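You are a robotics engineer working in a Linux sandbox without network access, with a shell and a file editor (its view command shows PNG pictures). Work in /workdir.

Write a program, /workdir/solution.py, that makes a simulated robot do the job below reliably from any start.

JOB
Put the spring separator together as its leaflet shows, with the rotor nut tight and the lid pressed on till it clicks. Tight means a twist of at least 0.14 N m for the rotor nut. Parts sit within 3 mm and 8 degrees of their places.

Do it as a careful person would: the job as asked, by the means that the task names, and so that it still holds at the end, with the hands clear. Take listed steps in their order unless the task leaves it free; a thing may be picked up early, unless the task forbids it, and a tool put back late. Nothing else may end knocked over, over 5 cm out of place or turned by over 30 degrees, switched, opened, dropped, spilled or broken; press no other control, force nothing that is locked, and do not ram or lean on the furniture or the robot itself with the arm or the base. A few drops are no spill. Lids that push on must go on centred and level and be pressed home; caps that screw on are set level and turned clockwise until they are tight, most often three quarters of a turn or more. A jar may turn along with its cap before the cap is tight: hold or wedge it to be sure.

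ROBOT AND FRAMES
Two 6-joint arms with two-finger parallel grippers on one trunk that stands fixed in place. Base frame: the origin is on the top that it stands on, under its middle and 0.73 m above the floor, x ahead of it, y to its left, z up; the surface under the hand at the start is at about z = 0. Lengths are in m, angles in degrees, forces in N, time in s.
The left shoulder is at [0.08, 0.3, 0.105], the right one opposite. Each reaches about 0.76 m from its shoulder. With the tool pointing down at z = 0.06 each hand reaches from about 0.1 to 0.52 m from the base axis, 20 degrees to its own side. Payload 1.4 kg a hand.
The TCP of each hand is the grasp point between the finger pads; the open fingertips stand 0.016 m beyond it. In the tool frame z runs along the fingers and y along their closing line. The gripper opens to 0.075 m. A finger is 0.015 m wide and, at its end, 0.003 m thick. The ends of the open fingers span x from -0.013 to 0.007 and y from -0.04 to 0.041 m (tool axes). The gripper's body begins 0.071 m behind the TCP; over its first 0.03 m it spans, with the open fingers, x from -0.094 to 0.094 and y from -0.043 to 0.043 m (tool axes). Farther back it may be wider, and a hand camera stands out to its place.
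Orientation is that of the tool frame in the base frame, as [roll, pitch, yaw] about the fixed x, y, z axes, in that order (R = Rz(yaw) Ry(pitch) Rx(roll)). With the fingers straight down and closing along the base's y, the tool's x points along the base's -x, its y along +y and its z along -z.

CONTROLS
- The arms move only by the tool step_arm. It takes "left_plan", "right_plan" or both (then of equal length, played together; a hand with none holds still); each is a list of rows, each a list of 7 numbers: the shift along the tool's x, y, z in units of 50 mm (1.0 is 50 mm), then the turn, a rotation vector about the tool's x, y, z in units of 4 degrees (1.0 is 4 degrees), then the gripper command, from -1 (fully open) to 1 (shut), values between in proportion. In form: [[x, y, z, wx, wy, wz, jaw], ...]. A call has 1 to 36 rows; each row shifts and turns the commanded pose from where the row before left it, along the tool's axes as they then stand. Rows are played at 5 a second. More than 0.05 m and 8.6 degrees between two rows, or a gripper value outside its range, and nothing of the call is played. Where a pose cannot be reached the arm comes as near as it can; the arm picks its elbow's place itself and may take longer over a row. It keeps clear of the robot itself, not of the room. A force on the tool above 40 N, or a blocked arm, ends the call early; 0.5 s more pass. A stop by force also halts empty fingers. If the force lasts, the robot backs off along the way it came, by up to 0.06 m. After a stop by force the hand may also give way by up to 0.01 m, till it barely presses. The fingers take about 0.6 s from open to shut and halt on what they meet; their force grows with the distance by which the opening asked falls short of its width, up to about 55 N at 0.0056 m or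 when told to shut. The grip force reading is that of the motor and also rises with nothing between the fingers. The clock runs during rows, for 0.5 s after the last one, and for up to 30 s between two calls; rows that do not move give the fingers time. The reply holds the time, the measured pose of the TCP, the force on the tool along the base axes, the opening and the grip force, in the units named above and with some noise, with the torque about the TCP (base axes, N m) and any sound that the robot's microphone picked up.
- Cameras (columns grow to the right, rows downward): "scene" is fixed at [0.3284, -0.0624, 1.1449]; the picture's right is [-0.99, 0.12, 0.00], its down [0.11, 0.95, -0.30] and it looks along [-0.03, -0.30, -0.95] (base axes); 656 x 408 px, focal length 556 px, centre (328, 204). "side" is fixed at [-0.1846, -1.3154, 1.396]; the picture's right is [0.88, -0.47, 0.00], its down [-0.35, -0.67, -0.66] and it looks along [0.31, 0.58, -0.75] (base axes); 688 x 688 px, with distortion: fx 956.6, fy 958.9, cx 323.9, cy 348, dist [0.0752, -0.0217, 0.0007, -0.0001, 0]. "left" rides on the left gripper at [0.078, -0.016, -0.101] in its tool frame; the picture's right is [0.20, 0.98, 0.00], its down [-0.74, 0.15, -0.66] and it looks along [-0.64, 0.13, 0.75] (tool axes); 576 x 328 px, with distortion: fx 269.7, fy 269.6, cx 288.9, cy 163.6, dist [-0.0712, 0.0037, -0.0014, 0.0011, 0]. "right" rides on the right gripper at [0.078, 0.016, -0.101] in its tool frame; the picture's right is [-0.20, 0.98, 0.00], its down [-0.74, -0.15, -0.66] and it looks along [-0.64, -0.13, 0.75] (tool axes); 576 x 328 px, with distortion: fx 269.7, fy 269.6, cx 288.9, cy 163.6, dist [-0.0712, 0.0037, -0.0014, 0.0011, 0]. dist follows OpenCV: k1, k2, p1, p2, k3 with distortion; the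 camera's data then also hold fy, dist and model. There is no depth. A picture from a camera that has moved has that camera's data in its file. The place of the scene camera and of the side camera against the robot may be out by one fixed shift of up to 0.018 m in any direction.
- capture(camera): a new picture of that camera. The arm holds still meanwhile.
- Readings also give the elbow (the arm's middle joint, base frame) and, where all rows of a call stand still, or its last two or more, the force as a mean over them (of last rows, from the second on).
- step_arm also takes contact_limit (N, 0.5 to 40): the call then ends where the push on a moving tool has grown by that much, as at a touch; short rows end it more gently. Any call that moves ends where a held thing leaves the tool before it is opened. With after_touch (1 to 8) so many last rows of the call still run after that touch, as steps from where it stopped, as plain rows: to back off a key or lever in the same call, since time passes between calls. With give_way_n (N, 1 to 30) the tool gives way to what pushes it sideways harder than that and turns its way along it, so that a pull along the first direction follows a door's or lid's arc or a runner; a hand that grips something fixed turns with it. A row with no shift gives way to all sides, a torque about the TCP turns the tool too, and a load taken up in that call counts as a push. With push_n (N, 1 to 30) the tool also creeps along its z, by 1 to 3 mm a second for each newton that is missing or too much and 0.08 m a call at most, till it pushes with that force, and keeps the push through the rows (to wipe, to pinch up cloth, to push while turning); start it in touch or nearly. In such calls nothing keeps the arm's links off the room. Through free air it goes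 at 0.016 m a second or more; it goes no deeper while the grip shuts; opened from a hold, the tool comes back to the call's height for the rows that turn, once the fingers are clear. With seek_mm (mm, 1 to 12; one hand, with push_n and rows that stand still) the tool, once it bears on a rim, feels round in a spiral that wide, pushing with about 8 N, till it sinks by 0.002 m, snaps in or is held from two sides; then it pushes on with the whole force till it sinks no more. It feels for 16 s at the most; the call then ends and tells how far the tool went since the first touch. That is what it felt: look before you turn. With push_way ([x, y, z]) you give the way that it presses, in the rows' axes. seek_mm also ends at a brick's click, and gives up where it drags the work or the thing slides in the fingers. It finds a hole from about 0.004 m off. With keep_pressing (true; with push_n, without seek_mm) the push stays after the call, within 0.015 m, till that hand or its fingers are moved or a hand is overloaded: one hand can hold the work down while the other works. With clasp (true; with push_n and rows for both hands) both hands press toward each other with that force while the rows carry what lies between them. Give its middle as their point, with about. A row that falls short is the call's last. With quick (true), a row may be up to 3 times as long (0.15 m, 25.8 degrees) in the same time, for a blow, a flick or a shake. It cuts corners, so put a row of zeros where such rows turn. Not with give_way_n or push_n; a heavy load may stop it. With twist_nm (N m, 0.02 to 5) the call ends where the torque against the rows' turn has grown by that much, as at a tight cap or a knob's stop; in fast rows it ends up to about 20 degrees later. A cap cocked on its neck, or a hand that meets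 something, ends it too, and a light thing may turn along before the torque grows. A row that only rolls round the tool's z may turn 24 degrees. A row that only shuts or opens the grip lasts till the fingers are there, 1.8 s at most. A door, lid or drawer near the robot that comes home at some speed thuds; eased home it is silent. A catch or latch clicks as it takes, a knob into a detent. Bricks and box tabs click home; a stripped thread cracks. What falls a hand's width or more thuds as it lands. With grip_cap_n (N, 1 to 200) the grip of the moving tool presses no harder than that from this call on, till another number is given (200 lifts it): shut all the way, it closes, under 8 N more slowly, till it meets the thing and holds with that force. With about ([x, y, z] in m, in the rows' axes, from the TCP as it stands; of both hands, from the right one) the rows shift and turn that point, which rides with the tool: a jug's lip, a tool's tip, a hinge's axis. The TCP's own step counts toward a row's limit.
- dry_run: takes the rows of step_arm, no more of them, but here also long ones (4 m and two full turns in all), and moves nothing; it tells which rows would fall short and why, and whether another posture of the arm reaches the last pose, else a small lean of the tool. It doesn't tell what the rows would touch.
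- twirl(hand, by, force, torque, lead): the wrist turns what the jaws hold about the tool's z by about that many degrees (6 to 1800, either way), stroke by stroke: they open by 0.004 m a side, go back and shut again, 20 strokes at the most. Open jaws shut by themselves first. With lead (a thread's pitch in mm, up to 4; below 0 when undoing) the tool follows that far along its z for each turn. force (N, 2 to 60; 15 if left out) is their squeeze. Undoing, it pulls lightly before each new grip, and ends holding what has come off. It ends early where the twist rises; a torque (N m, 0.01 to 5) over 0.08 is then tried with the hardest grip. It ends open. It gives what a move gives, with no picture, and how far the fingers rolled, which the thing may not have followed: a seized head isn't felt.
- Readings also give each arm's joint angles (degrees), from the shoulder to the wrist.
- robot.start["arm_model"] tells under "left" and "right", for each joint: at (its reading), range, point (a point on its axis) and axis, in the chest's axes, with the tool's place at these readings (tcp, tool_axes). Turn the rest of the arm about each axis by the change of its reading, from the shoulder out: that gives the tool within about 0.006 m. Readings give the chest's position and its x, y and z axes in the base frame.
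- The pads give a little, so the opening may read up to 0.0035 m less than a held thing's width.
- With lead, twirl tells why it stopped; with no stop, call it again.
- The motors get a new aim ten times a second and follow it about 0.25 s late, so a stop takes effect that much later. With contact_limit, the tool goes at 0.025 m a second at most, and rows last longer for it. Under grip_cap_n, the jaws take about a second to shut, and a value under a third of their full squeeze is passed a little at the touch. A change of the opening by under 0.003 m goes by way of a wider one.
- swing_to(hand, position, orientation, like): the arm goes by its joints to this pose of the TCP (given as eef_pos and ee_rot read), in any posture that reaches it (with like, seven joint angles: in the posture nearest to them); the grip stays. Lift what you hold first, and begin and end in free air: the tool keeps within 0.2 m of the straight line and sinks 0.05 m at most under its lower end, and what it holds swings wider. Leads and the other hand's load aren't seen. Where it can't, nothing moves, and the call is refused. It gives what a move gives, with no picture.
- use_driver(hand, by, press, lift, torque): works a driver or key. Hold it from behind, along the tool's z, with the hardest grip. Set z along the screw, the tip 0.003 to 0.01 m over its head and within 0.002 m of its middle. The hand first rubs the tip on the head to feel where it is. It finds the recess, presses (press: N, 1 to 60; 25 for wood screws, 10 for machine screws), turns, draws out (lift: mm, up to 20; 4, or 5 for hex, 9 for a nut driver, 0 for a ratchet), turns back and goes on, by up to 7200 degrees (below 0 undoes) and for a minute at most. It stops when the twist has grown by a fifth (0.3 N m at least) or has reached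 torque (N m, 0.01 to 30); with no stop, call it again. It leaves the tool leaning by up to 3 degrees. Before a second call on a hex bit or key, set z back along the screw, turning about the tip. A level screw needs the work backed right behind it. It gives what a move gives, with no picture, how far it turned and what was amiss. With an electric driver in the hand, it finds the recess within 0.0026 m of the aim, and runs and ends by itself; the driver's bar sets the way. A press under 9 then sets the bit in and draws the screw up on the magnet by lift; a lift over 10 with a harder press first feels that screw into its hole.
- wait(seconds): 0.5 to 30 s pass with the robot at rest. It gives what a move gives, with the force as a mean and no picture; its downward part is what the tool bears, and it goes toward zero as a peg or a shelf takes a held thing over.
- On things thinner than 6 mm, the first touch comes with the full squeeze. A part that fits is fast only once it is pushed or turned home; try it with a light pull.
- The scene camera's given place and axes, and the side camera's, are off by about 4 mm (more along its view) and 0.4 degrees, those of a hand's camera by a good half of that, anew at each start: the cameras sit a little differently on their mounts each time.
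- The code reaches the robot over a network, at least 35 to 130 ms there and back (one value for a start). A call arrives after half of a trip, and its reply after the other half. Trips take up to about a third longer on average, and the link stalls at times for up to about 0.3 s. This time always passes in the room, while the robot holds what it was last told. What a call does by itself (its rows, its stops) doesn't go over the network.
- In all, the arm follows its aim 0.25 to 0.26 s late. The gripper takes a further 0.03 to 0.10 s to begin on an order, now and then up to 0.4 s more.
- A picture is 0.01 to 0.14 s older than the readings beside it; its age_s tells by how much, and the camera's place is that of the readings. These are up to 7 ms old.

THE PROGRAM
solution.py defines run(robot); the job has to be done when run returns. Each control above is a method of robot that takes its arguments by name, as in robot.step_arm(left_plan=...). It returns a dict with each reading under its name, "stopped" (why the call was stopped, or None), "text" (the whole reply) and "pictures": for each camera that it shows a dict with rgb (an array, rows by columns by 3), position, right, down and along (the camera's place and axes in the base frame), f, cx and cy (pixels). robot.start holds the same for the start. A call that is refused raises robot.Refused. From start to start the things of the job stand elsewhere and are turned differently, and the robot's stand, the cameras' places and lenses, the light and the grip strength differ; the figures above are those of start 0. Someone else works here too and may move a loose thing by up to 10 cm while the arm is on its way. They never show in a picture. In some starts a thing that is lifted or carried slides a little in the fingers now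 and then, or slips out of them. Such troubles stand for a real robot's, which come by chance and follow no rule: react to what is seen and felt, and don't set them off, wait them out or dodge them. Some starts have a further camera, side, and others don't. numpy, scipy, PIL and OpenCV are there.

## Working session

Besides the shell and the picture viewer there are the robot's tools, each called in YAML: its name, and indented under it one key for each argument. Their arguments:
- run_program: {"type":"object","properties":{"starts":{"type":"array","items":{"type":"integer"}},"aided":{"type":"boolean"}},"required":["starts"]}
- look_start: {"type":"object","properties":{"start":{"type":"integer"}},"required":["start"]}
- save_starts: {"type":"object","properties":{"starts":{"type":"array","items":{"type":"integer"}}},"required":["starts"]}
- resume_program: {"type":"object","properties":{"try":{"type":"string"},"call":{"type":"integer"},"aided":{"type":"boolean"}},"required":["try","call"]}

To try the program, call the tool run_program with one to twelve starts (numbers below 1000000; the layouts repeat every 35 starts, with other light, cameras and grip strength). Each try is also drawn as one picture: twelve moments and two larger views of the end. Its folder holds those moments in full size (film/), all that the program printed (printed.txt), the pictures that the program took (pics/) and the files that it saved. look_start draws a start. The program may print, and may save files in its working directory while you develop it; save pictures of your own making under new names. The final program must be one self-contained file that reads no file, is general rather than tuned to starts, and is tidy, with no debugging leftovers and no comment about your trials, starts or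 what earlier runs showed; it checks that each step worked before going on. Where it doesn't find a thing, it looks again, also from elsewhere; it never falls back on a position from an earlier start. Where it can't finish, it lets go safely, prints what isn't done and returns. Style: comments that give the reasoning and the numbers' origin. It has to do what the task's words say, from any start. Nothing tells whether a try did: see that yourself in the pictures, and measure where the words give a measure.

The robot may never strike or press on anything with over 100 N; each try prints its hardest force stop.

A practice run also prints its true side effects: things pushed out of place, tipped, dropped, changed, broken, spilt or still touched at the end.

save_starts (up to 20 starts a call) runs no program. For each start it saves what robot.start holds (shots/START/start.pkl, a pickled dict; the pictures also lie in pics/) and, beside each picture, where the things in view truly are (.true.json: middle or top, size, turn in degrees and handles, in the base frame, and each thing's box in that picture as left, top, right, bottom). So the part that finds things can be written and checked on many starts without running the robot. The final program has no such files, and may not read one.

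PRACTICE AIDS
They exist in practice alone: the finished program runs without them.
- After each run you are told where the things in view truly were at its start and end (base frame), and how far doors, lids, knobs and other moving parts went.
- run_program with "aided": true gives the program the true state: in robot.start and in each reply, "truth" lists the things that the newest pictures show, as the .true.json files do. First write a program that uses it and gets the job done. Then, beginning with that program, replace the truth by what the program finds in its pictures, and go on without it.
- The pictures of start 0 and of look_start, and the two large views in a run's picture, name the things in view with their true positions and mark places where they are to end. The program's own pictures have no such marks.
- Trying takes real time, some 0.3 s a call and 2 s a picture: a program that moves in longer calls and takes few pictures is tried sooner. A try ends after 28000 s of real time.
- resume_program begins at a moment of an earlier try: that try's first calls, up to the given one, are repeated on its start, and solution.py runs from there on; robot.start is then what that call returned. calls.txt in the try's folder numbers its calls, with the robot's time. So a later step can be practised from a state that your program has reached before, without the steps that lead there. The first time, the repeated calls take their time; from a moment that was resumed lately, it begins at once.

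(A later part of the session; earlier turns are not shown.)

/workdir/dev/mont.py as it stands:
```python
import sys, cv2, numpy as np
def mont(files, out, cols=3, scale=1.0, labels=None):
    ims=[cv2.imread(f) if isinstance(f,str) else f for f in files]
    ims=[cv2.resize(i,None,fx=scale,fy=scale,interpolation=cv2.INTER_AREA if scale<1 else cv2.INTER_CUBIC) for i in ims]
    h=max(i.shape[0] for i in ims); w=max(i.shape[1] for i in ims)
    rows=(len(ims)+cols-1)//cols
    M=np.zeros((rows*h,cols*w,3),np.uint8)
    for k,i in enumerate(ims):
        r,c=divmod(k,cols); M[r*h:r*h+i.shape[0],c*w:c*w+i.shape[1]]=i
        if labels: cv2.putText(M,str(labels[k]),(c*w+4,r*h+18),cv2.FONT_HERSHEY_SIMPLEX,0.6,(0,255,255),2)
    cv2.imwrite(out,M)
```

run_program:
  starts: [1]
  aided: true

```text
start 1: the program ran to its end; ended at 11 s after 17 calls; force stops 0; side effects: none; picture: runs/004_start1/film.png
truly, at the start (base frame, m): catch cup middle [0.156, -0.158, 0.028], turned 48.0 degrees; orange rotor middle [0.256, 0.063, 0.013], turned 178.0 degrees; separator drum middle [0.467, 0.084, 0.031], turned -83.0 degrees; chute gate middle [0.373, -0.339, 0.006], turned 25.0 degrees; feed hopper middle [0.259, -0.026, 0.023], turned 7.0 degrees; rotor nut middle [0.432, -0.107, 0.007], turned 65.0 degrees; drum lid middle [0.227, -0.314, 0.014], turned -36.0 degrees; thumb nut middle [0.383, 0.283, 0.007], turned 90.0 degrees; thumb nut middle [0.373, 0.353, 0.007], turned 90.0 degrees; press bridge middle [0.463, 0.318, 0.006], turned -86.0 degrees; gate rest middle [0.238, -0.152, 0.007], turned 0.0 degrees; spring separator leaflet middle [0.632, -0.122, 0.133], turned -90.0 degrees; hand press leaflet middle [0.632, 0.488, 0.133], turned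 -90.0 degrees; press ram middle [0.448, 0.673, 0.045], turned -95.0 degrees
truly, at the end (base frame, m): catch cup middle [0.156, -0.158, 0.028], turned 48.0 degrees; orange rotor middle [0.256, 0.063, 0.013], turned 178.0 degrees; separator drum middle [0.467, 0.084, 0.031], turned -83.0 degrees; chute gate middle [0.373, -0.339, 0.006], turned 25.0 degrees; feed hopper middle [0.259, -0.026, 0.023], turned 7.0 degrees; rotor nut middle [0.432, -0.107, 0.007], turned 65.0 degrees; drum lid middle [0.227, -0.314, 0.014], turned -36.0 degrees; thumb nut middle [0.383, 0.283, 0.007], turned 90.0 degrees; thumb nut middle [0.373, 0.353, 0.007], turned 90.0 degrees; press bridge middle [0.463, 0.318, 0.006], turned -86.0 degrees; spring separator leaflet middle [0.632, -0.122, 0.133], turned -90.0 degrees; hand press leaflet middle [0.632, 0.488, 0.133], turned -90.0 degrees; gate rest middle [0.238, -0.152, 0.007], turned 0.0 degrees; press ram middle [0.448, 0.673, 0.045], turned -95.0 degrees
[-0.5, 0.4, -0.3]
left_ft_torque: [-0.01, 0.02, 0.01]
left_opening: 0.075
left_gripper_force: 0.1
left_joint angles: [0.3, 25.6, 0.0, 76.0, 79.5, 89.8, 0.4]
left_elbow: [0.194, 0.2991, 0.343]
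right_eef_pos: [0.3849, -0.2969, 0.1526]
right_ee_rot: [179.8, -1.1, -179.8]
right_ft_force: [3.6, -0.1, 2.1]
right_ft_torque: [0.0, -0.03, -0.02]
right_opening: 0.075
right_gripper_force: 0.0
right_joint angles: [0.4, 23.5, 0.0, 70.1, 87.5, 89.8, 0.3]
right_elbow: [0.1848, -0.299, 0.3472]
right hand out of reach, approached as far as the arm can: row 2 (row 2: joint 4 at its end (1 is at the shoulder); short by 0.006 m and 0.0 degrees)
right joints allow a turn about the tool's z of: [120.0, -120.0]
chest position: [-0.0001, -0.0001, 0.1052]
chest axes: [[1.0, 0.0, 0.0], [0.0, 1.0, 0.0], [0.0, 0.0, 1.0]]
dict_keys(['stopped', 'text', 't', 'left_eef_pos', 'left_ee_rot', 'left_ft_force', 'left_ft_torque', 'left_opening', 'left_gripper_force', 'left_joint angles', 'left_elbow', 'right_eef_pos', 'right_ee_rot', 'right_ft_force', 'right_ft_torque', 'right_opening', 'right_gripper_force', 'right_joint angles', 'right_elbow', 'right hand out of reach, approached as far as the arm can', "right joints allow a turn about the tool's z of", 'chest position', 'chest axes', 'truth', 'pictures']) dict_keys([])
go [ 0.5602 -0.266   0.1752] err mm [-88.2 -17.2 -10.3] deg [ 0.2  9.8 -0.1] None [-5.8, -0.1, -3.2] [2.2, 37.0, 0.0, 45.1, 87.8, 90.2, 2.3]
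go [ 0.5602 -0.166   0.1752] err mm [-75.5 -96.9 -11.3] deg [0.1 8.3 0. ] None [-10.9, -1.5, -6.1] [4.8, 39.8, 0.0, 40.5, 88.0, 90.8, 4.7]
go [ 0.5602 -0.066   0.1752] err mm [ -67.8 -176.8  -11.3] deg [0.5 7.  0.1] None [-2.7, -0.8, -0.9] [7.3, 41.7, 0.0, 37.2, 88.1, 91.2, 7.1]
go [0.5602 0.034  0.1752] err mm [ -65.4 -262.4  -13.9] deg [0.3 6.3 0.2] None [6.7, 2.0, 3.0] [9.2, 42.0, 0.0, 37.5, 86.9, 91.9, 8.8]
go [0.5197 0.034  0.1251] err mm [ -18.5 -190.3   26.4] deg [0.4 4.1 0.2] None [7.0, 2.6, 3.3] [18.0, 47.7, 0.0, 29.5, 87.5, 94.5, 17.3]
go [ 0.5197 -0.066   0.1251] err mm [-10.8 -47.8   8.5] deg [ 0.2  2.2 -0. ] None [2.6, 0.0, 0.2] [22.9, 53.0, 0.0, 24.3, 86.2, 96.7, 22.0]
go [ 0.5197 -0.166   0.1251] err mm [-0.8  0.2  0.4] deg [-0.4  0.2 -0.2] None [3.0, 1.5, 1.4] [17.0, 42.0, 0.0, 46.7, 72.4, 96.1, 16.1]
go [ 0.5197 -0.266   0.1251] err mm [-0.4  1.  -0.1] deg [-0.1 -0.2  0.1] None [10.7, 1.8, 3.6] [4.5, 34.9, 0.0, 58.9, 66.2, 91.6, 4.1]
taken
dict_keys(['stopped', 'text', 'taken', 'truth', 'pictures']) dict_keys(['right'])
```

```bash
cd /workdir; ls -R runs/004_start1; cat runs/004_start1/calls.txt | cut -c1-200; head -30 runs/004_start1/printed.txt; python3 - <<'EOF'
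import sys,glob; sys.path.insert(0,'dev')
from mont import *
f=sorted(glob.glob('runs/004_start1/pics/*right.png'))
mont(f[-6:],'dev/m.png',2,1.5)
EOF
```

```text
runs/004_start1:
calls.txt
film
film.png
pics
printed.txt
solution.py

runs/004_start1/film:
00_0s.png
01_0s.png
02_6s.png
03_6s.png
04_6s.png
05_6s.png
06_11s.png
07_11s.png
08_11s.png
09_11s.png
10_11s.png
11_11s.png

runs/004_start1/pics:
000_left.json
000_left.png
000_right.json
000_right.png
000_scene.json
000_scene.png
000_side.json
000_side.png
003_right.json
003_right.png
005_right.json
005_right.png
007_right.json
007_right.png
010_right.json
010_right.png
012_right.json
012_right.png
014_right.json
014_right.png
016_right.json
016_right.png
019_right.json
019_right.png
1 1.0 s step_arm
2 2.6 s step_arm
3 2.6 s capture
4 3.8 s step_arm
5 3.9 s capture
6 4.9 s step_arm
7 5.0 s capture
8 5.8 s step_arm
9 5.8 s capture
10 7.2 s step_arm
11 7.3 s capture
12 8.5 s step_arm
13 8.5 s capture
14 9.7 s step_arm
15 9.8 s capture
16 11.4 s step_arm
17 11.4 s capture
dict_keys(['stopped', 'text', 't', 'left_eef_pos', 'left_ee_rot', 'left_ft_force', 'left_ft_torque', 'left_opening', 'left_gripper_force', 'left_joint angles', 'left_elbow', 'right_eef_pos', 'right_ee_rot', 'right_ft_force', 'right_ft_torque', 'right_opening', 'right_gripper_force', 'right_joint angles', 'right_elbow', 'chest position', 'chest axes', 'truth', 'pictures', 'arm_model'])
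go [ 0.36  -0.297  0.22 ] err mm [ 24.9   0.1 -67.4] deg [0.2 1.1 0.2] None [3.6, -0.1, 2.1] [0.4, 23.5, 0.0, 70.1, 87.5, 89.8, 0.3]
t: 1.0
left_eef_pos: [0.3972, 0.2973, 0.1133]
left_ee_rot: [-179.8, -1.1, -180.0]
left_ft_force: [-0.5, 0.4, -0.3]
left_ft_torque: [-0.01, 0.02, 0.01]
left_opening: 0.075
left_gripper_force: 0.1
left_joint angles: [0.3, 25.6, 0.0, 76.0, 79.5, 89.8, 0.4]
left_elbow: [0.194, 0.2991, 0.343]
right_eef_pos: [0.3849, -0.2969, 0.1526]
right_ee_rot: [179.8, -1.1, -179.8]
right_ft_force: [3.6, -0.1, 2.1]
right_ft_torque: [0.0, -0.03, -0.02]
right_opening: 0.075
right_gripper_force: 0.0
right_joint angles: [0.4, 23.5, 0.0, 70.1, 87.5, 89.8, 0.3]
right_elbow: [0.1848, -0.299, 0.3472]
right hand out of reach, approached as far as the arm can: row 2 (row 2: joint 4 at its end (1 is at the shoulder); short by 0.006 m and 0.0 degrees)
right joints allow a turn about the tool's z of: [120.0, -120.0]
chest position: [-0.0001, -0.0001, 0.1052]
chest axes: [[1.0, 0.0, 0.0], [0.0, 1.0, 0.0], [0.0, 0.0, 1.0]]
dict_keys(['stopped', 'text', 't', 'left_eef_pos', 'left_ee_rot', 'left_ft_force', 'left_ft_torque', 'left_opening', 'left_gripper_force', 'left_joint angles', 'left_elbow', 'right_eef_pos', 'right_ee_rot', 'right_ft_force', 'right_ft_torque', 'right_opening', 'right_gripper_force', 'right_joint angles', 'right_elbow', 'right hand out of reach, approached as far as the arm can', "right joints allow a turn about the tool's z of", 'chest position', 'chest axes', 'truth', 'pictures']) dict_keys([])
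go [ 0.5602 -0.266   0.1752] err mm [-88.2 -17.2 -10.3] deg [ 0.2  9.8 -0.1] None [-5.8, -0.1, -3.2] [2.2, 37.0, 0.0, 45.1, 87.8, 90.2, 2.3]
go [ 0.5602 -0.166   0.1752] err mm [-75.5 -96.9 -11.3] deg [0.1 8.3 0. ] None [-10.9, -1.5, -6.1] [4.8, 39.8, 0.0, 40.5, 88.0, 90.8, 4.7]
go [ 0.5602 -0.066   0.1752] err mm [ -67.8 -176.8  -11.3] deg [0.5 7.  0.1] None [-2.7, -0.8, -0.9] [7.3, 41.7, 0.0, 37.2, 88.1, 91.2, 7.1]
go [0.5602 0.034  0.1752] err mm [ -65.4 -262.4  -13.9] deg [0.3 6.3 0.2] None [6.7, 2.0, 3.0] [9.2, 42.0, 0.0, 37.5, 86.9, 91.9, 8.8]
go [0.5197 0.034  0.1251] err mm [ -18.5 -190.3   26.4] deg [0.4 4.1 0.2] None [7.0, 2.6, 3.3] [18.0, 47.7, 0.0, 29.5, 87.5, 94.5, 17.3]
go [ 0.5197 -0.066   0.1251] err mm [-10.8 -47.8   8.5] deg [ 0.2  2.2 -0. ] None [2.6, 0.0, 0.2] [22.9, 53.0, 0.0, 24.3, 86.2, 96.7, 22.0]
```

View /workdir/dev/m.png

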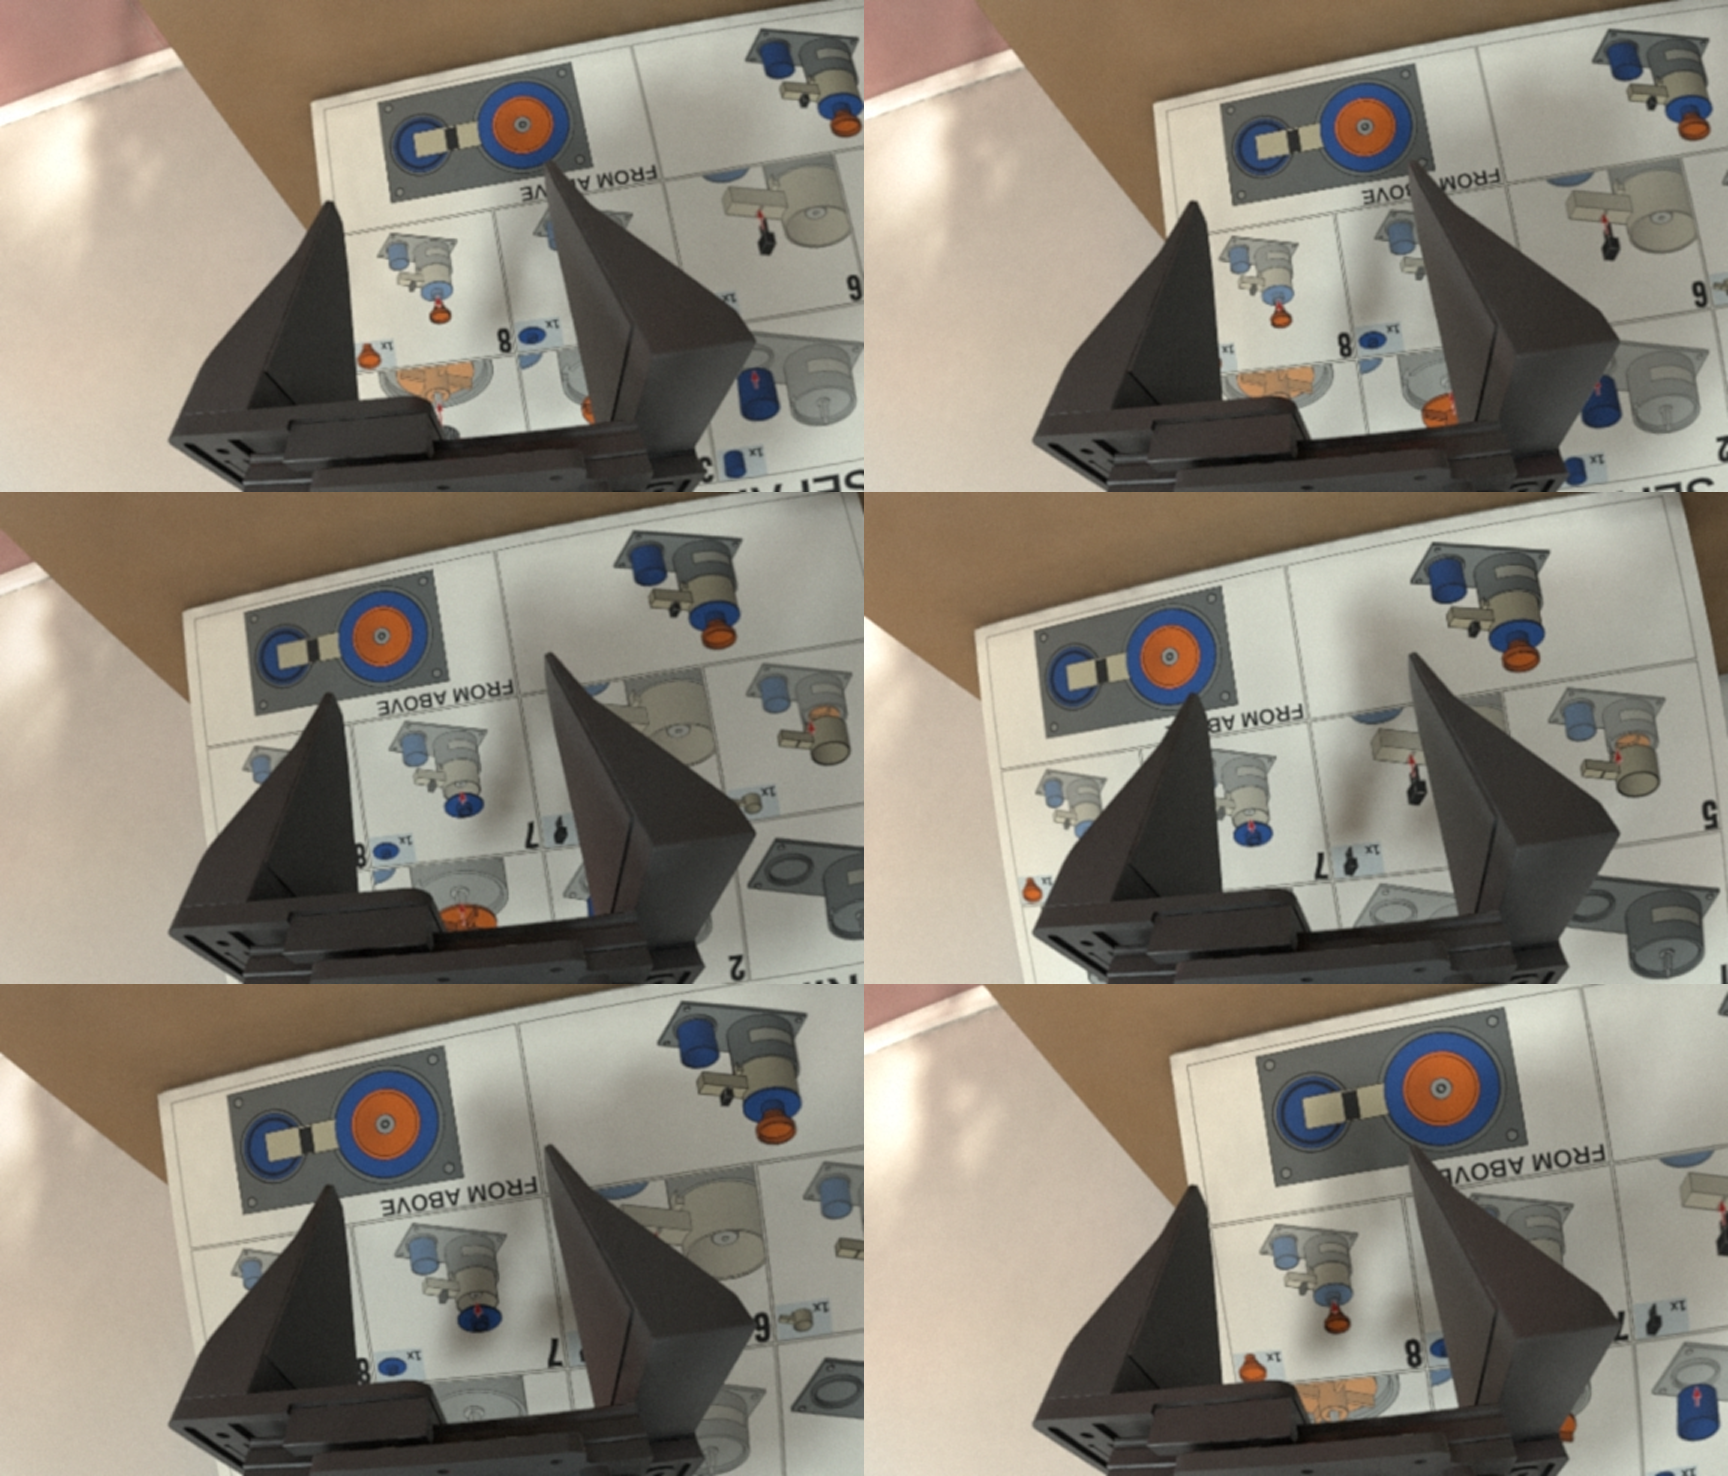

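```bash
cd /workdir; cat > dev/kin.py <<'EOF'
import numpy as np, pickle
from scipy.spatial.transform import Rotation as Rot
def rotv(v):
    t=np.linalg.norm(v)
    if t<1e-12: return np.eye(3)
    k=v/t; K=np.array([[0,-k[2],k[1]],[k[2],0,-k[0]],[-k[1],k[0],0]])
    return np.eye(3)+np.sin(t)*K+(1-np.cos(t))*K@K
def Rm(rpy): return Rot.from_euler('xyz',rpy,degrees=True).as_matrix()
DOWN=Rm([180,0,180])
class Kin:
    def __init__(s,start,side):
        m=start['arm_model'][side]; c=np.array(start['chest position'])
        s.idx=[i for i in range(7) if m['range'][i][1]>m['range'][i][0]]
        s.q0=np.array(m['at'])[s.idx]; s.lim=np.array(m['range'])[s.idx]
        s.P=np.array(m['point'])[s.idx]+c; s.A=np.array(m['axis'])[s.idx]; s.A/=np.linalg.norm(s.A,axis=1)[:,None]
        s.p0=np.array(m['tcp'])+c; s.R0=Rot.from_matrix(np.array(m['tool_axes']).T).as_matrix()
    def fk(s,q):
        R=np.eye(3);t=np.zeros(3);P=[];A=[]
        for i in range(6):
            P.append(R@s.P[i]+t);A.append(R@s.A[i])
            r=rotv(s.A[i]*np.radians(q[i]-s.q0[i]))
            t=t+R@(s.P[i]-r@s.P[i]);R=R@r
        return R@s.p0+t,R@s.R0,np.array(P),np.array(A)
    def ik(s,p,R,q=None):
        q=np.array(s.q0 if q is None else q,float)
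        for it in range(60):
            pp,RR,P,A=s.fk(q)
            e=np.r_[p-pp,0.2*Rot.from_matrix(R@RR.T).as_rotvec()]
            if np.linalg.norm(e)<1e-5: break
            J=np.vstack([np.cross(A,pp-P).T,0.2*A.T])
            d=np.degrees(np.linalg.solve(J.T@J+1e-5*np.eye(6),J.T@e))
            q+=d*min(1,20/np.abs(d).max())
        return q,np.linalg.norm(e),min((q-s.lim[:,0]).min(),(s.lim[:,1]-q).min())
EOF
python3 - <<'EOF'
import sys; sys.path.insert(0,'dev')
from kin import *
s=pickle.load(open('shots/1/start.pkl','rb'))
print(s['arm_model']['right'])
k=Kin(s,'right')
print(k.fk(k.q0)[:2], s['right_eef_pos'])
print(k.fk([4.5,34.9,58.9,66.2,91.6,4.1])[0],k.fk([22.9, 53.0, 24.3, 86.2, 96.7, 22.0])[0])
for tilt in (0,-10,-20,-30,-45,-60,-90):
    R=Rot.from_euler('y',tilt,degrees=True).as_matrix()@DOWN
    out=[]
    for r in np.arange(0.10,0.66,0.05):
        zs=[]
        q=None
        for z in np.arange(0.0,0.45,0.005):
            q1,e,m=k.ik(np.array([0.06+r,-0.3,z]),R,q)
            if e<1e-4: q=q1
            if e<1e-4 and m>0: zs.append(z)
        out.append('%.2f:%s'%(r,'%.3f-%.3f'%(min(zs),max(zs)) if zs else '-'))
    print(tilt,' '.join(out))
EOF
```

```text
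{'at': [0.36, 26.4, 0.0, 73.28, 82.05, 89.79, 0.32], 'range': [[-148.0, 173.0], [-88.0, 118.0], [0.0, 0.0], [2.0, 175.0], [-88.0, 88.0], [2.0, 178.0], [-118.0, 118.0]], 'point': [[0.06, -0.3, -0.0409], [0.08, -0.2999, 0.0], [0.08, -0.2999, 0.0], [0.1974, -0.2991, 0.2365], [0.449, -0.2976, 0.2544], [0.4862, -0.2973, 0.1793], [0.4457, -0.2975, 0.1452]], 'axis': [[0.0, 0.0, 1.0], [-0.0062, 1.0, 0.0], [0.0, 0.0, 0.0], [-0.0062, 1.0, 0.0], [-0.0062, 1.0, 0.0], [-0.9995, -0.0062, 0.0303], [-0.0303, 0.0035, -0.9995]], 'slides': [False, False, False, False, False, False, False], 'tcp': [0.3977, -0.297, 0.0156], 'tool_axes': [[-0.9995, -0.0006, 0.0303], [-0.0005, 1.0, 0.0035], [-0.0303, 0.0035, -0.9995]]}
(array([ 0.3976, -0.2971,  0.1208]), array([[-9.99540663e-01, -4.96842116e-04, -3.03020970e-02],
       [-6.02920879e-04,  9.99993722e-01,  3.49167048e-03],
       [ 3.03001720e-02,  3.50833639e-03, -9.99534687e-01]])) [0.3977, -0.297, 0.1209]
[ 0.51899374 -0.26545626  0.12452525] [ 0.50878189 -0.11375122  0.13374831]
0 0.10:0.000-0.150 0.15:0.000-0.170 0.20:0.000-0.175 0.25:0.000-0.175 0.30:0.000-0.165 0.35:0.000-0.145 0.40:0.000-0.110 0.45:0.000-0.050 0.50:- 0.55:- 0.60:- 0.65:-
-10 0.10:0.000-0.165 0.15:0.000-0.195 0.20:0.000-0.210 0.25:0.000-0.215 0.30:0.000-0.210 0.35:0.000-0.195 0.40:0.000-0.170 0.45:0.000-0.125 0.50:0.000-0.045 0.55:- 0.60:- 0.65:-
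-20 0.10:0.000-0.190 0.15:0.000-0.225 0.20:0.000-0.250 0.25:0.000-0.255 0.30:0.000-0.255 0.35:0.000-0.250 0.40:0.000-0.225 0.45:0.000-0.195 0.50:0.000-0.135 0.55:0.000-0.025 0.60:- 0.65:-
-30 0.10:0.000-0.225 0.15:0.000-0.265 0.20:0.000-0.290 0.25:0.000-0.300 0.30:0.000-0.305 0.35:0.000-0.300 0.40:0.000-0.280 0.45:0.000-0.250 0.50:0.000-0.200 0.55:0.000-0.130 0.60:0.000-0.010 0.65:-
-45 0.10:0.065-0.290 0.15:0.000-0.330 0.20:0.000-0.360 0.25:0.000-0.370 0.30:0.000-0.375 0.35:0.000-0.370 0.40:0.000-0.355 0.45:0.000-0.330 0.50:0.000-0.290 0.55:0.000-0.240 0.60:0.000-0.170 0.65:0.000-0.060
-60 0.10:0.155-0.370 0.15:0.100-0.410 0.20:0.035-0.435 0.25:0.020-0.445 0.30:0.000-0.445 0.35:0.000-0.440 0.40:0.000-0.425 0.45:0.000-0.400 0.50:0.000-0.370 0.55:0.000-0.330 0.60:0.000-0.280 0.65:0.000-0.210
-90 0.10:0.305-0.445 0.15:0.275-0.445 0.20:0.220-0.445 0.25:- 0.30:0.140-0.445 0.35:0.085-0.445 0.40:0.075-0.445 0.45:0.055-0.445 0.50:0.020-0.445 0.55:0.000-0.445 0.60:0.000-0.445 0.65:0.000-0.395
```

```bash
cd /workdir; python3 - <<'EOF'
import sys,glob,pickle; sys.path.insert(0,'dev')
from mont import *
for k in range(35):
    s=pickle.load(open(f'shots/{k}/start.pkl','rb'))
    o=[]
    for c in ('right','left'):
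        p=s['pictures'][c]; g=cv2.cvtColor(p['rgb'],cv2.COLOR_RGB2GRAY).astype(float)
        gx=np.hypot(cv2.Sobel(g,-1,1,0),cv2.Sobel(g,-1,0,1))/8
        g2=cv2.GaussianBlur(g,(0,0),2); gx2=np.hypot(cv2.Sobel(g2,-1,1,0),cv2.Sobel(g2,-1,0,1))/8
        nz=np.median(np.abs(g-cv2.blur(g,(5,5))))
        o.append('%s f %.1f cx %.1f cy %.1f k1 %.3f sharp %.2f noise %.2f mean %d'%(c,p['f'],p['cx'],p['cy'],p['dist'][0],np.percentile(gx,99.5)/np.percentile(gx2,99.5),nz,g.mean()))
    print(k,*o)
mont([f'shots/{k}/pics/000_right.png' for k in range(1,13)],'dev/m.png',3,1,list(range(1,13)))
EOF
```

```text
0 right f 269.7 cx 288.9 cy 163.6 k1 -0.071 sharp 1.84 noise 1.16 mean 122 left f 269.7 cx 288.9 cy 163.6 k1 -0.071 sharp 1.93 noise 1.80 mean 102
1 right f 269.7 cx 288.9 cy 163.6 k1 -0.071 sharp 2.00 noise 1.08 mean 133 left f 269.7 cx 288.9 cy 163.6 k1 -0.071 sharp 2.19 noise 1.84 mean 87
2 right f 269.7 cx 288.9 cy 163.6 k1 -0.071 sharp 2.04 noise 0.64 mean 144 left f 269.7 cx 288.9 cy 163.6 k1 -0.071 sharp 1.96 noise 0.68 mean 95
3 right f 269.7 cx 288.9 cy 163.6 k1 -0.071 sharp 2.14 noise 1.72 mean 136 left f 269.7 cx 288.9 cy 163.6 k1 -0.071 sharp 2.32 noise 1.36 mean 107
4 right f 269.7 cx 288.9 cy 163.6 k1 -0.071 sharp 2.14 noise 0.68 mean 117 left f 269.7 cx 288.9 cy 163.6 k1 -0.071 sharp 2.07 noise 1.24 mean 94
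5 right f 269.7 cx 288.9 cy 163.6 k1 -0.071 sharp 2.72 noise 0.72 mean 123 left f 269.7 cx 288.9 cy 163.6 k1 -0.071 sharp 2.20 noise 1.92 mean 104
6 right f 269.7 cx 288.9 cy 163.6 k1 -0.071 sharp 2.25 noise 0.96 mean 110 left f 269.7 cx 288.9 cy 163.6 k1 -0.071 sharp 1.98 noise 0.64 mean 85
7 right f 269.7 cx 288.9 cy 163.6 k1 -0.071 sharp 1.96 noise 1.60 mean 110 left f 269.7 cx 288.9 cy 163.6 k1 -0.071 sharp 2.51 noise 0.96 mean 96
8 right f 269.7 cx 288.9 cy 163.6 k1 -0.071 sharp 2.80 noise 1.60 mean 128 left f 269.7 cx 288.9 cy 163.6 k1 -0.071 sharp 2.31 noise 1.68 mean 98
9 right f 269.7 cx 288.9 cy 163.6 k1 -0.071 sharp 2.27 noise 0.60 mean 109 left f 269.7 cx 288.9 cy 163.6 k1 -0.071 sharp 2.21 noise 1.20 mean 100
10 right f 269.7 cx 288.9 cy 163.6 k1 -0.071 sharp 1.97 noise 1.80 mean 127 left f 269.7 cx 288.9 cy 163.6 k1 -0.071 sharp 2.26 noise 1.88 mean 104
11 right f 269.7 cx 288.9 cy 163.6 k1 -0.071 sharp 2.38 noise 0.80 mean 116 left f 269.7 cx 288.9 cy 163.6 k1 -0.071 sharp 2.34 noise 1.12 mean 89
12 right f 269.7 cx 288.9 cy 163.6 k1 -0.071 sharp 2.52 noise 0.80 mean 129 left f 269.7 cx 288.9 cy 163.6 k1 -0.071 sharp 2.63 noise 1.44 mean 101
13 right f 269.7 cx 288.9 cy 163.6 k1 -0.071 sharp 2.21 noise 1.68 mean 121 left f 269.7 cx 288.9 cy 163.6 k1 -0.071 sharp 2.15 noise 0.68 mean 86
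14 right f 269.7 cx 288.9 cy 163.6 k1 -0.071 sharp 2.26 noise 0.60 mean 105 left f 269.7 cx 288.9 cy 163.6 k1 -0.071 sharp 2.44 noise 1.08 mean 85
15 right f 269.7 cx 288.9 cy 163.6 k1 -0.071 sharp 1.83 noise 0.76 mean 126 left f 269.7 cx 288.9 cy 163.6 k1 -0.071 sharp 2.46 noise 1.12 mean 103
16 right f 269.7 cx 288.9 cy 163.6 k1 -0.071 sharp 2.24 noise 0.88 mean 109 left f 269.7 cx 288.9 cy 163.6 k1 -0.071 sharp 2.59 noise 1.72 mean 100
17 right f 269.7 cx 288.9 cy 163.6 k1 -0.071 sharp 2.13 noise 1.32 mean 129 left f 269.7 cx 288.9 cy 163.6 k1 -0.071 sharp 2.23 noise 1.20 mean 105
18 right f 269.7 cx 288.9 cy 163.6 k1 -0.071 sharp 2.30 noise 0.72 mean 105 left f 269.7 cx 288.9 cy 163.6 k1 -0.071 sharp 1.84 noise 0.60 mean 78
19 right f 269.7 cx 288.9 cy 163.6 k1 -0.071 sharp 2.42 noise 1.80 mean 114 left f 269.7 cx 288.9 cy 163.6 k1 -0.071 sharp 1.88 noise 1.28 mean 75
20 right f 269.7 cx 288.9 cy 163.6 k1 -0.071 sharp 2.18 noise 1.52 mean 103 left f 269.7 cx 288.9 cy 163.6 k1 -0.071 sharp 1.72 noise 1.52 mean 85
21 right f 269.7 cx 288.9 cy 163.6 k1 -0.071 sharp 2.36 noise 0.64 mean 90 left f 269.7 cx 288.9 cy 163.6 k1 -0.071 sharp 2.23 noise 1.72 mean 101
22 right f 269.7 cx 288.9 cy 163.6 k1 -0.071 sharp 2.02 noise 0.64 mean 150 left f 269.7 cx 288.9 cy 163.6 k1 -0.071 sharp 2.68 noise 1.52 mean 114
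23 right f 269.7 cx 288.9 cy 163.6 k1 -0.071 sharp 2.29 noise 0.76 mean 130 left f 269.7 cx 288.9 cy 163.6 k1 -0.071 sharp 1.98 noise 1.16 mean 90
24 right f 269.7 cx 288.9 cy 163.6 k1 -0.071 sharp 2.38 noise 0.68 mean 127 left f 269.7 cx 288.9 cy 163.6 k1 -0.071 sharp 2.21 noise 1.44 mean 88
25 right f 269.7 cx 288.9 cy 163.6 k1 -0.071 sharp 1.94 noise 0.96 mean 128 left f 269.7 cx 288.9 cy 163.6 k1 -0.071 sharp 2.30 noise 0.84 mean 101
26 right f 269.7 cx 288.9 cy 163.6 k1 -0.071 sharp 2.25 noise 1.40 mean 127 left f 269.7 cx 288.9 cy 163.6 k1 -0.071 sharp 2.19 noise 1.44 mean 106
27 right f 269.7 cx 288.9 cy 163.6 k1 -0.071 sharp 2.23 noise 0.60 mean 119 left f 269.7 cx 288.9 cy 163.6 k1 -0.071 sharp 2.28 noise 1.00 mean 118
28 right f 269.7 cx 288.9 cy 163.6 k1 -0.071 sharp 1.83 noise 0.80 mean 127 left f 269.7 cx 288.9 cy 163.6 k1 -0.071 sharp 1.87 noise 0.76 mean 103
29 right f 269.7 cx 288.9 cy 163.6 k1 -0.071 sharp 2.45 noise 0.84 mean 110 left f 269.7 cx 288.9 cy 163.6 k1 -0.071 sharp 1.85 noise 1.08 mean 82
30 right f 269.7 cx 288.9 cy 163.6 k1 -0.071 sharp 2.09 noise 0.96 mean 146 left f 269.7 cx 288.9 cy 163.6 k1 -0.071 sharp 2.02 noise 1.84 mean 99
31 right f 269.7 cx 288.9 cy 163.6 k1 -0.071 sharp 2.44 noise 0.96 mean 140 left f 269.7 cx 288.9 cy 163.6 k1 -0.071 sharp 2.07 noise 1.68 mean 93
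32 right f 269.7 cx 288.9 cy 163.6 k1 -0.071 sharp 2.42 noise 1.28 mean 122 left f 269.7 cx 288.9 cy 163.6 k1 -0.071 sharp 2.39 noise 1.56 mean 114
33 right f 269.7 cx 288.9 cy 163.6 k1 -0.071 sharp 1.91 noise 1.52 mean 111 left f 269.7 cx 288.9 cy 163.6 k1 -0.071 sharp 1.94 noise 0.88 mean 84
34 right f 269.7 cx 288.9 cy 163.6 k1 -0.071 sharp 2.02 noise 0.68 mean 122 left f 269.7 cx 288.9 cy 163.6 k1 -0.071 sharp 2.18 noise 1.64 mean 92
```

View /workdir/dev/m.png

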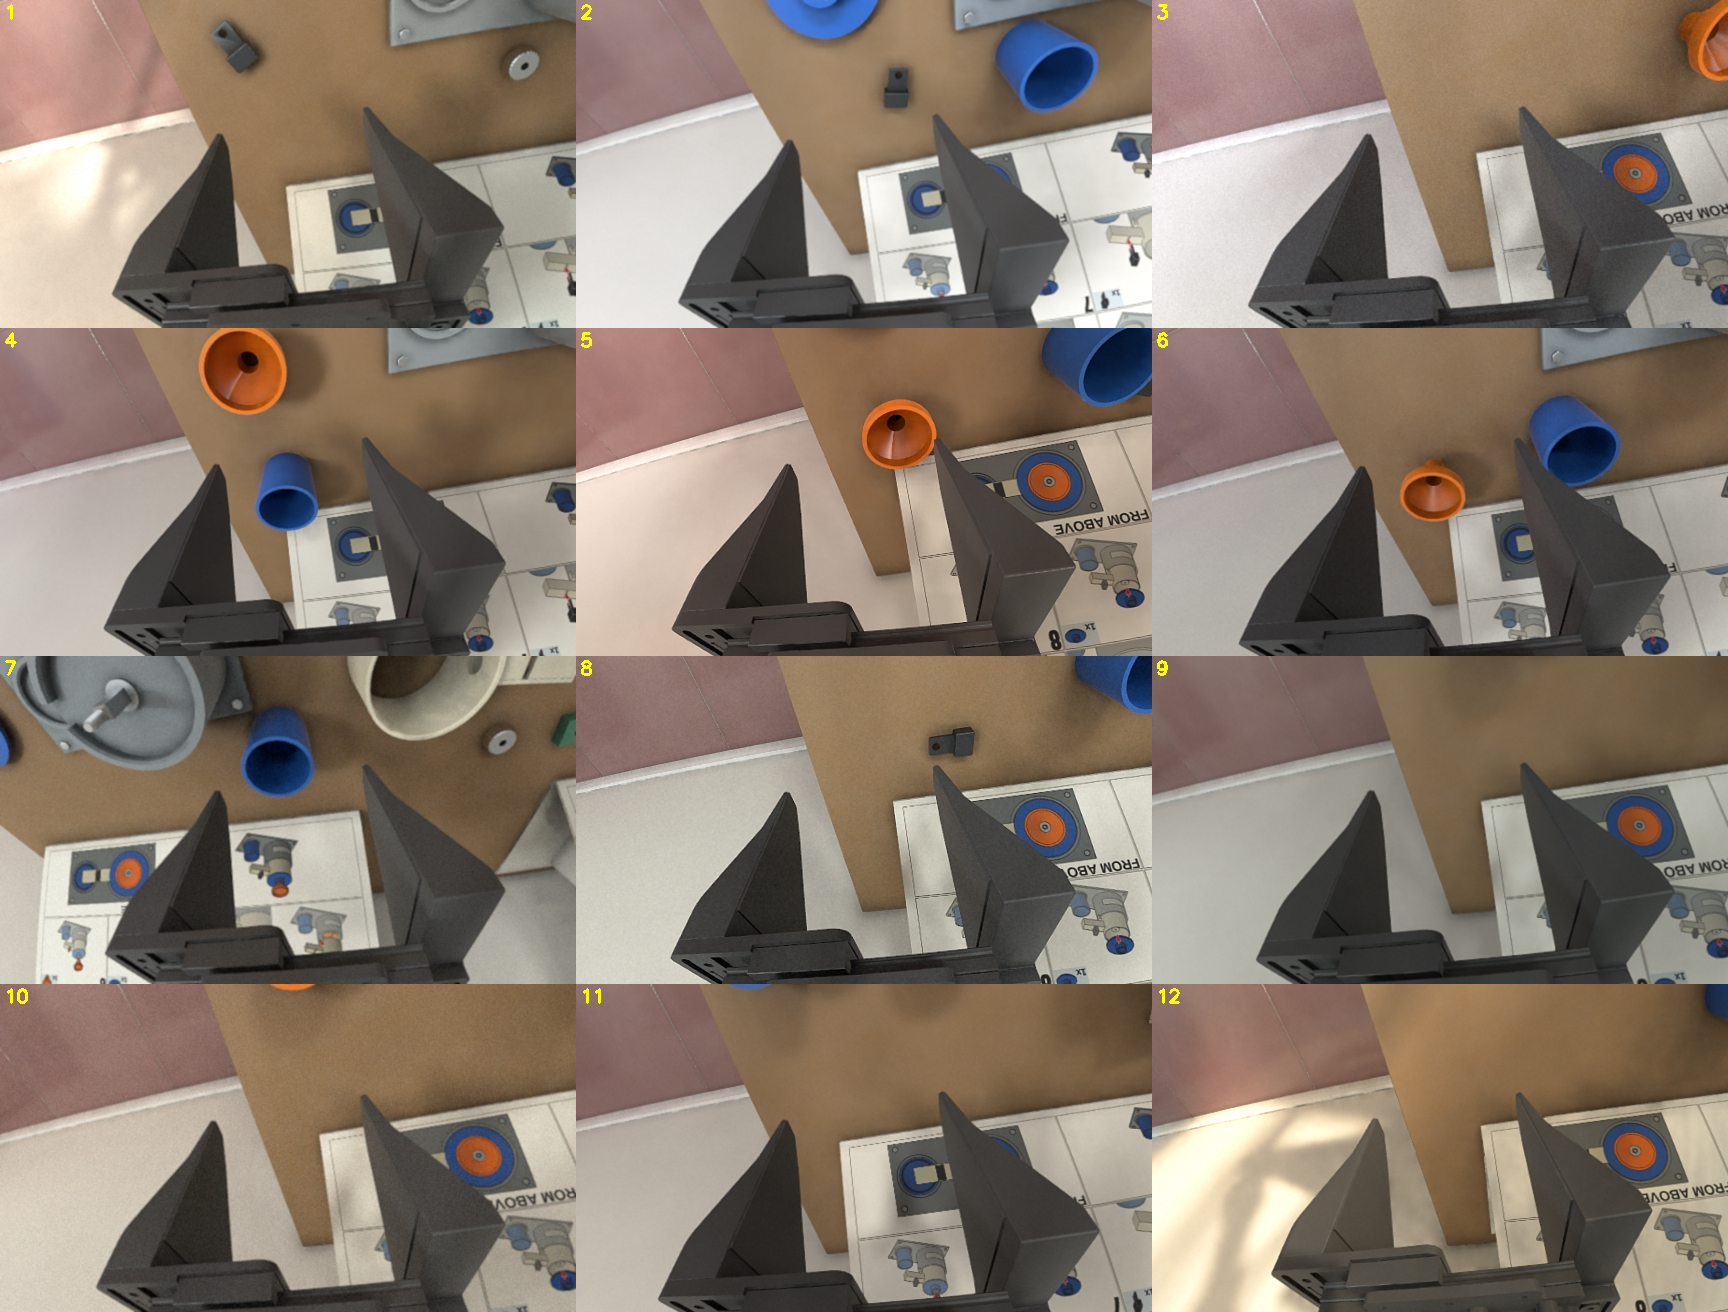

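```bash
cd /workdir; cat > dev/core0.py <<'EOF'
import numpy as np, pickle, cv2
from scipy.spatial.transform import Rotation as Rot
def rotv(v): return Rot.from_rotvec(v).as_matrix()
def Rm(rpy): return Rot.from_euler('xyz',rpy,degrees=True).as_matrix()
def Rz(d): return Rm([0,0,d])
def Ry(d): return Rm([0,d,0])
def Rx(d): return Rm([d,0,0])
DOWN=Rm([180,0,180])
def pose(R,p):
    T=np.eye(4);T[:3,:3]=R;T[:3,3]=p;return T
def inv(T): return pose(T[:3,:3].T,-T[:3,:3].T@T[:3,3])
def wrap(a): return (a+180)%360-180
class Kin:
    def __init__(s,start,side):
        m=start['arm_model'][side]; c=np.array(start['chest position'])
        s.idx=[i for i in range(7) if m['range'][i][1]>m['range'][i][0]]
        s.q0=np.array(m['at'])[s.idx]; s.lim=np.array(m['range'])[s.idx]
        s.P=np.array(m['point'])[s.idx]+c; s.A=np.array(m['axis'])[s.idx]; s.A/=np.linalg.norm(s.A,axis=1)[:,None]
        s.T0=pose(Rot.from_matrix(np.array(m['tool_axes']).T).as_matrix(),np.array(m['tcp'])+c)
        P,A=s.P,s.A
        W=P[5]+A[5]*((P[4]-P[5])@A[5])
        s.w=(inv(s.T0)@np.r_[W,1])[:3]
        u=W-P[0];u[2]=0;u/=np.linalg.norm(u); v=np.cross([0,0,1],u)
        s.sh=np.array([(P[1]-P[0])@u,P[1][2]])
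        fl=lambda d:np.hypot(d@u,d[2])
        s.l=[fl(P[2]-P[1]),fl(P[3]-P[2]),(W-P[3])@(np.cross(v,A[4])*np.sign(np.cross(v,A[4])@(W-P[3])))]
        s.sign=np.sign([A[0][2],A[1]@v,A[2]@v,A[3]@v,A[4]@np.cross(s.T0[:3,2],v),A[5]@s.T0[:3,2]])
        s.a0=s.angles(s.T0[None])[0]
    def angles(s,T):
        R=T[...,:3,:3]; W=T[...,:3,3]+R@s.w-np.r_[s.P[0][:2],0]
        yaw=np.arctan2(W[...,1],W[...,0]); z=R[...,2]; o=np.zeros_like(yaw)
        u=np.stack([np.cos(yaw),np.sin(yaw),o],-1); v=np.stack([-np.sin(yaw),np.cos(yaw),o],-1)
        pitch=np.arctan2((z*u).sum(-1),-z[...,2]); side=np.arcsin(np.clip((z*v).sum(-1),-1,1))
        r=np.hypot(W[...,0],W[...,1])-s.l[2]*np.sin(pitch)-s.sh[0]; h=W[...,2]+s.l[2]*np.cos(pitch)-s.sh[1]
        d=np.hypot(r,h)
        with np.errstate(invalid='ignore'):
            up=np.arctan2(r,h)-np.arccos((s.l[0]**2+d*d-s.l[1]**2)/(2*s.l[0]*d))
            el=np.arccos((d*d-s.l[0]**2-s.l[1]**2)/(2*s.l[0]*s.l[1]))
        a5=u*np.cos(pitch)[...,None]+np.array([0,0,1.])*np.sin(pitch)[...,None]
        roll=np.arctan2((R[...,1]*a5).sum(-1),-(R[...,0]*a5).sum(-1))
        return np.degrees(np.stack([yaw,up,el,np.pi-pitch-up-el,side,roll],-1))
    def ik(s,T):
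        a=s.angles(np.asarray(T))
        q=s.q0+s.sign*(a-s.a0)
        q[...,5]=wrap(q[...,5])
        return q
    def margin(s,q):
        return np.nan_to_num(np.minimum(q-s.lim[:,0],s.lim[:,1]-q).min(-1),nan=-99)
    def chain(s,q):
        R=np.eye(3);t=np.zeros(3);P=[];A=[]
        for i in range(6):
            P.append(R@s.P[i]+t);A.append(R@s.A[i])
            r=rotv(s.A[i]*np.radians(q[i]-s.q0[i]))
            t=t+R@(s.P[i]-r@s.P[i]);R=R@r
        return pose(R,t)@s.T0,np.array(P),np.array(A)
    def fk(s,q): return s.chain(q)[0]
class Arm:
    def __init__(s,robot,side):
        s.r=robot; s.side=side; s.last=robot.start; s.jaw=-1; s.k=Kin(robot.start,side); s.log=[]
        p=robot.start['pictures'][side]
        s.cam=inv(s.T())@pose(np.array([p['right'],p['down'],p['along']]).T,p['position'])
    def T(s): return pose(Rm(s.last[s.side+'_ee_rot']),s.last[s.side+'_eef_pos'])
    def q(s): return np.array(s.last[s.side+'_joint angles'])[s.k.idx]
    def rows(s,Ts):
        out=[]
        for a,b in zip(Ts[:-1],Ts[1:]):
            d=inv(a)@b
            out.append([float(v) for v in np.r_[d[:3,3]/0.05,np.degrees(Rot.from_matrix(d[:3,:3]).as_rotvec())/4,s.jaw]])
        return out
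    def line(s,T0,T1,step=0.025,ang=6):
        rv=Rot.from_matrix(T0[:3,:3].T@T1[:3,:3]).as_rotvec()
        n=max(1,int(np.ceil(max(np.linalg.norm(T1[:3,3]-T0[:3,3])/step,np.degrees(np.linalg.norm(rv))/ang))))
        return [pose(T0[:3,:3]@rotv(rv*t),T0[:3,3]*(1-t)+T1[:3,3]*t) for t in np.linspace(0,1,n+1)]
    def jline(s,q0,q1,step=0.035,ang=7):
        for n in range(1,200):
            Ts=[s.k.fk(q0+(q1-q0)*t) for t in np.linspace(0,1,n+1)]
            r=np.array(s.rows(Ts))
            if np.linalg.norm(r[:,:3],axis=1).max()*0.05<step and np.linalg.norm(r[:,3:6],axis=1).max()*4<ang: return Ts
    def play(s,rows,**k):
        for i in range(0,len(rows),36):
            s.last=s.r.step_arm(**{s.side+'_plan':rows[i:i+36]},**k)
        return s.last
    def rep(s,T1,tag=''):
        T=s.T()
        print(tag,np.round(T1[:3,3],4),'err mm',np.round((T[:3,3]-T1[:3,3])*1000,1),'deg',np.round(np.degrees(Rot.from_matrix(T[:3,:3]@T1[:3,:3].T).as_rotvec()),1),s.last['stopped'],s.last[s.side+'_ft_force'],s.q(),[k for k in s.last if 'reach' in k])
    def go(s,T1,step=0.025,**k):
        s.play(s.rows(s.line(s.T(),T1,step)),**k); s.rep(T1,'go')
    def jgo(s,*Ts):
        q=s.k.ik(s.T()); P=[s.k.fk(q)]
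        for T1 in Ts:
            q1=s.k.ik(T1); P+=s.jline(q,q1)[1:]; q=q1
        s.play(s.rows(P)); s.rep(T1,'jgo')
    def shot(s,tag='',cam=None):
        c=s.r.capture(camera=cam or s.side)
        s.log.append(dict(tag=tag,cam=cam or s.side,pic=c['pictures'][cam or s.side],T=s.T(),q=s.q(),open=s.last[s.side+'_opening'],truth=c.get('truth')))
        return c
    def save(s,name=None): pickle.dump(s.log,open(name or s.side+'.pkl','wb'))
    def viewpose(s,tgt,R,px,dist):
        d=np.array([(px[0]-289)/270,(px[1]-164)/270,1]);d*=dist/np.linalg.norm(d)
        return pose(R,np.array(tgt)-R@(s.cam[:3,:3]@d+s.cam[:3,3]))
def truth(robot):
    t=robot.start['truth']
    t=t['things'] if isinstance(t,dict) else t
    return {x['name']:x for x in t}
EOF
python3 - <<'EOF'
import sys; sys.path.insert(0,'dev')
from core0 import *
for st in (0,1):
  s=pickle.load(open(f'shots/{st}/start.pkl','rb'))
  for side in ('right','left'):
    k=Kin(s,side); print(k.w,k.sh,k.l,k.sign,k.a0,k.q0)
    rng=np.random.default_rng(0);e=[]
    for i in range(100):
        q=np.array([0,30,70,50,90,0])+rng.uniform(-1,1,6)*[60,30,40,35,60,110]
        e.append(k.ik(k.fk(q))-q)
    print(np.abs(e).max(0))
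EOF
cat dev/core0.py > solution.py; cat >> solution.py <<'EOF'
def run(robot):
    a=Arm(robot,'right'); print(robot.start['truth'].__class__)
    t=truth(robot)
    rest=np.array(t['gate rest']['centre'])
    a.jgo(pose(DOWN,[0.33,-0.25,0.14]))
    for i in range(4):
        a.play([[0,0,0,0,0,0,-1]]*2); print('zero',a.last['right_eef_pos'],a.last['right_ee_rot'],a.last['right_ft_force'])
    for ax in range(3):
        for d in (0.001,0.001,0.001,0.001,-0.001,-0.001,-0.001,-0.001,0.004,-0.004):
            r=[0]*6+[-1]; r[ax]=d/0.05; p=a.T()
            a.play([r]); D=inv(p)@a.T(); print('step',ax,d*1000,np.round(D[:3,3]*1000,1),np.round(np.degrees(Rot.from_matrix(D[:3,:3]).as_rotvec()),1),a.last['right_ft_force'],a.last['t'])
    tg={'motor':rest+[0.115,0.085,0.05],'ring':rest+[0.115,0.0,0.0]}
    for n in ('catch cup','orange rotor','rotor nut','chute gate','drum lid','feed hopper','separator drum','gate rest'): tg[n]=np.array(t[n]['centre'])
    for n,p in tg.items():
        az=np.degrees(np.arctan2(p[1]+0.3,p[0]-0.06))
        for yaw,tilt in ((0,0),(0,25),(-70,0),(70,0),(-110,0),(110,0)):
            for lean in (0,10,20,30,40):
                R=Rz(az)@Ry(-lean)@Rz(yaw)@Ry(-tilt)@DOWN
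                for d in np.arange(0.13,0.3,0.005):
                    T=a.viewpose(p,R,(289,75),d)
                    if T[2,3]>0.115: break
                body=[T@np.r_[x,1] for x in ([0,0.04,0.016],[0,-0.04,0.016],[-0.094,0.04,-0.07],[-0.094,-0.04,-0.07],[0.09,0,-0.1])]
                ok=all(b[0]<0.485+b[2]*0.5-0.03 and b[2]>0.09 for b in body)
                if ok and a.k.margin(a.k.ik(T))>3: break
            else: continue
            q0=a.k.ik(a.T());q1=a.k.ik(T)
            if min(x[2,3] for x in a.jline(q0,q1))<0.11:
                qm=(q0+q1)/2; qm[1]-=12; a.jgo(a.k.fk(qm),T)
            else: a.jgo(T)
            a.shot(f'{n} {yaw} {tilt} {lean}')
    a.save()
EOF
```

```text
[-4.39719887e-02 -7.05409796e-05 -1.66361494e-01] [0.02000396 0.1049    ] [np.float64(0.26399668051243463), np.float64(0.2522203912909161), np.float64(0.07395146201287152)] [ 1.  1.  1.  1. -1.  1.] [-78.58007069  17.19638404  72.18917214  90.54082326  -0.29593912
 -78.15341818] [-78.58  17.19  85.96  76.78  90.3  -78.15]
[0.00242421 0.00907658 0.01892824 0.01316016 0.00780867 0.00794304]
[-4.39426031e-02  3.04201062e-05 -1.66369256e-01] [0.02000087 0.1049    ] [np.float64(0.2639777625277623), np.float64(0.2523278223470031), np.float64(0.07396604313160028)] [-1.  1.  1.  1.  1. -1.] [-3.65529838e-01  2.56686148e+01  6.19295736e+01  9.37880115e+01
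 -8.33181406e-02 -3.64521899e-01] [ 0.37 25.69 75.67 80.02 89.92  0.37]
[0.00450864 0.03506571 0.08003312 0.05447461 0.00909653 0.01121118]
[-4.40507110e-02 -6.94632759e-05 -1.66306567e-01] [0.02000024 0.1052    ] [np.float64(0.2640372015680986), np.float64(0.25224039703038853), np.float64(0.07393944457392064)] [ 1.  1.  1.  1. -1.  1.] [ 0.35203476 26.4027921  59.5268839  95.80552128  0.21072201  0.31733044] [ 0.36 26.4  73.28 82.05 89.79  0.32]
[0.00650713 0.03024753 0.04805199 0.02382579 0.00390944 0.01070696]
[-4.40021408e-02  8.17913504e-05 -1.66295364e-01] [0.02000025 0.1052    ] [np.float64(0.2640282230471678), np.float64(0.2522822761338363), np.float64(0.07402984164747976)] [-1.  1.  1.  1.  1. -1.] [-0.30820659 25.59821784 62.24651654 93.29429168 -0.21580821 -0.36052076] [ 0.31 25.62 75.98 79.54 89.78  0.37]
[0.00377424 0.01624857 0.03354303 0.02622693 0.01041286 0.01205736]
```

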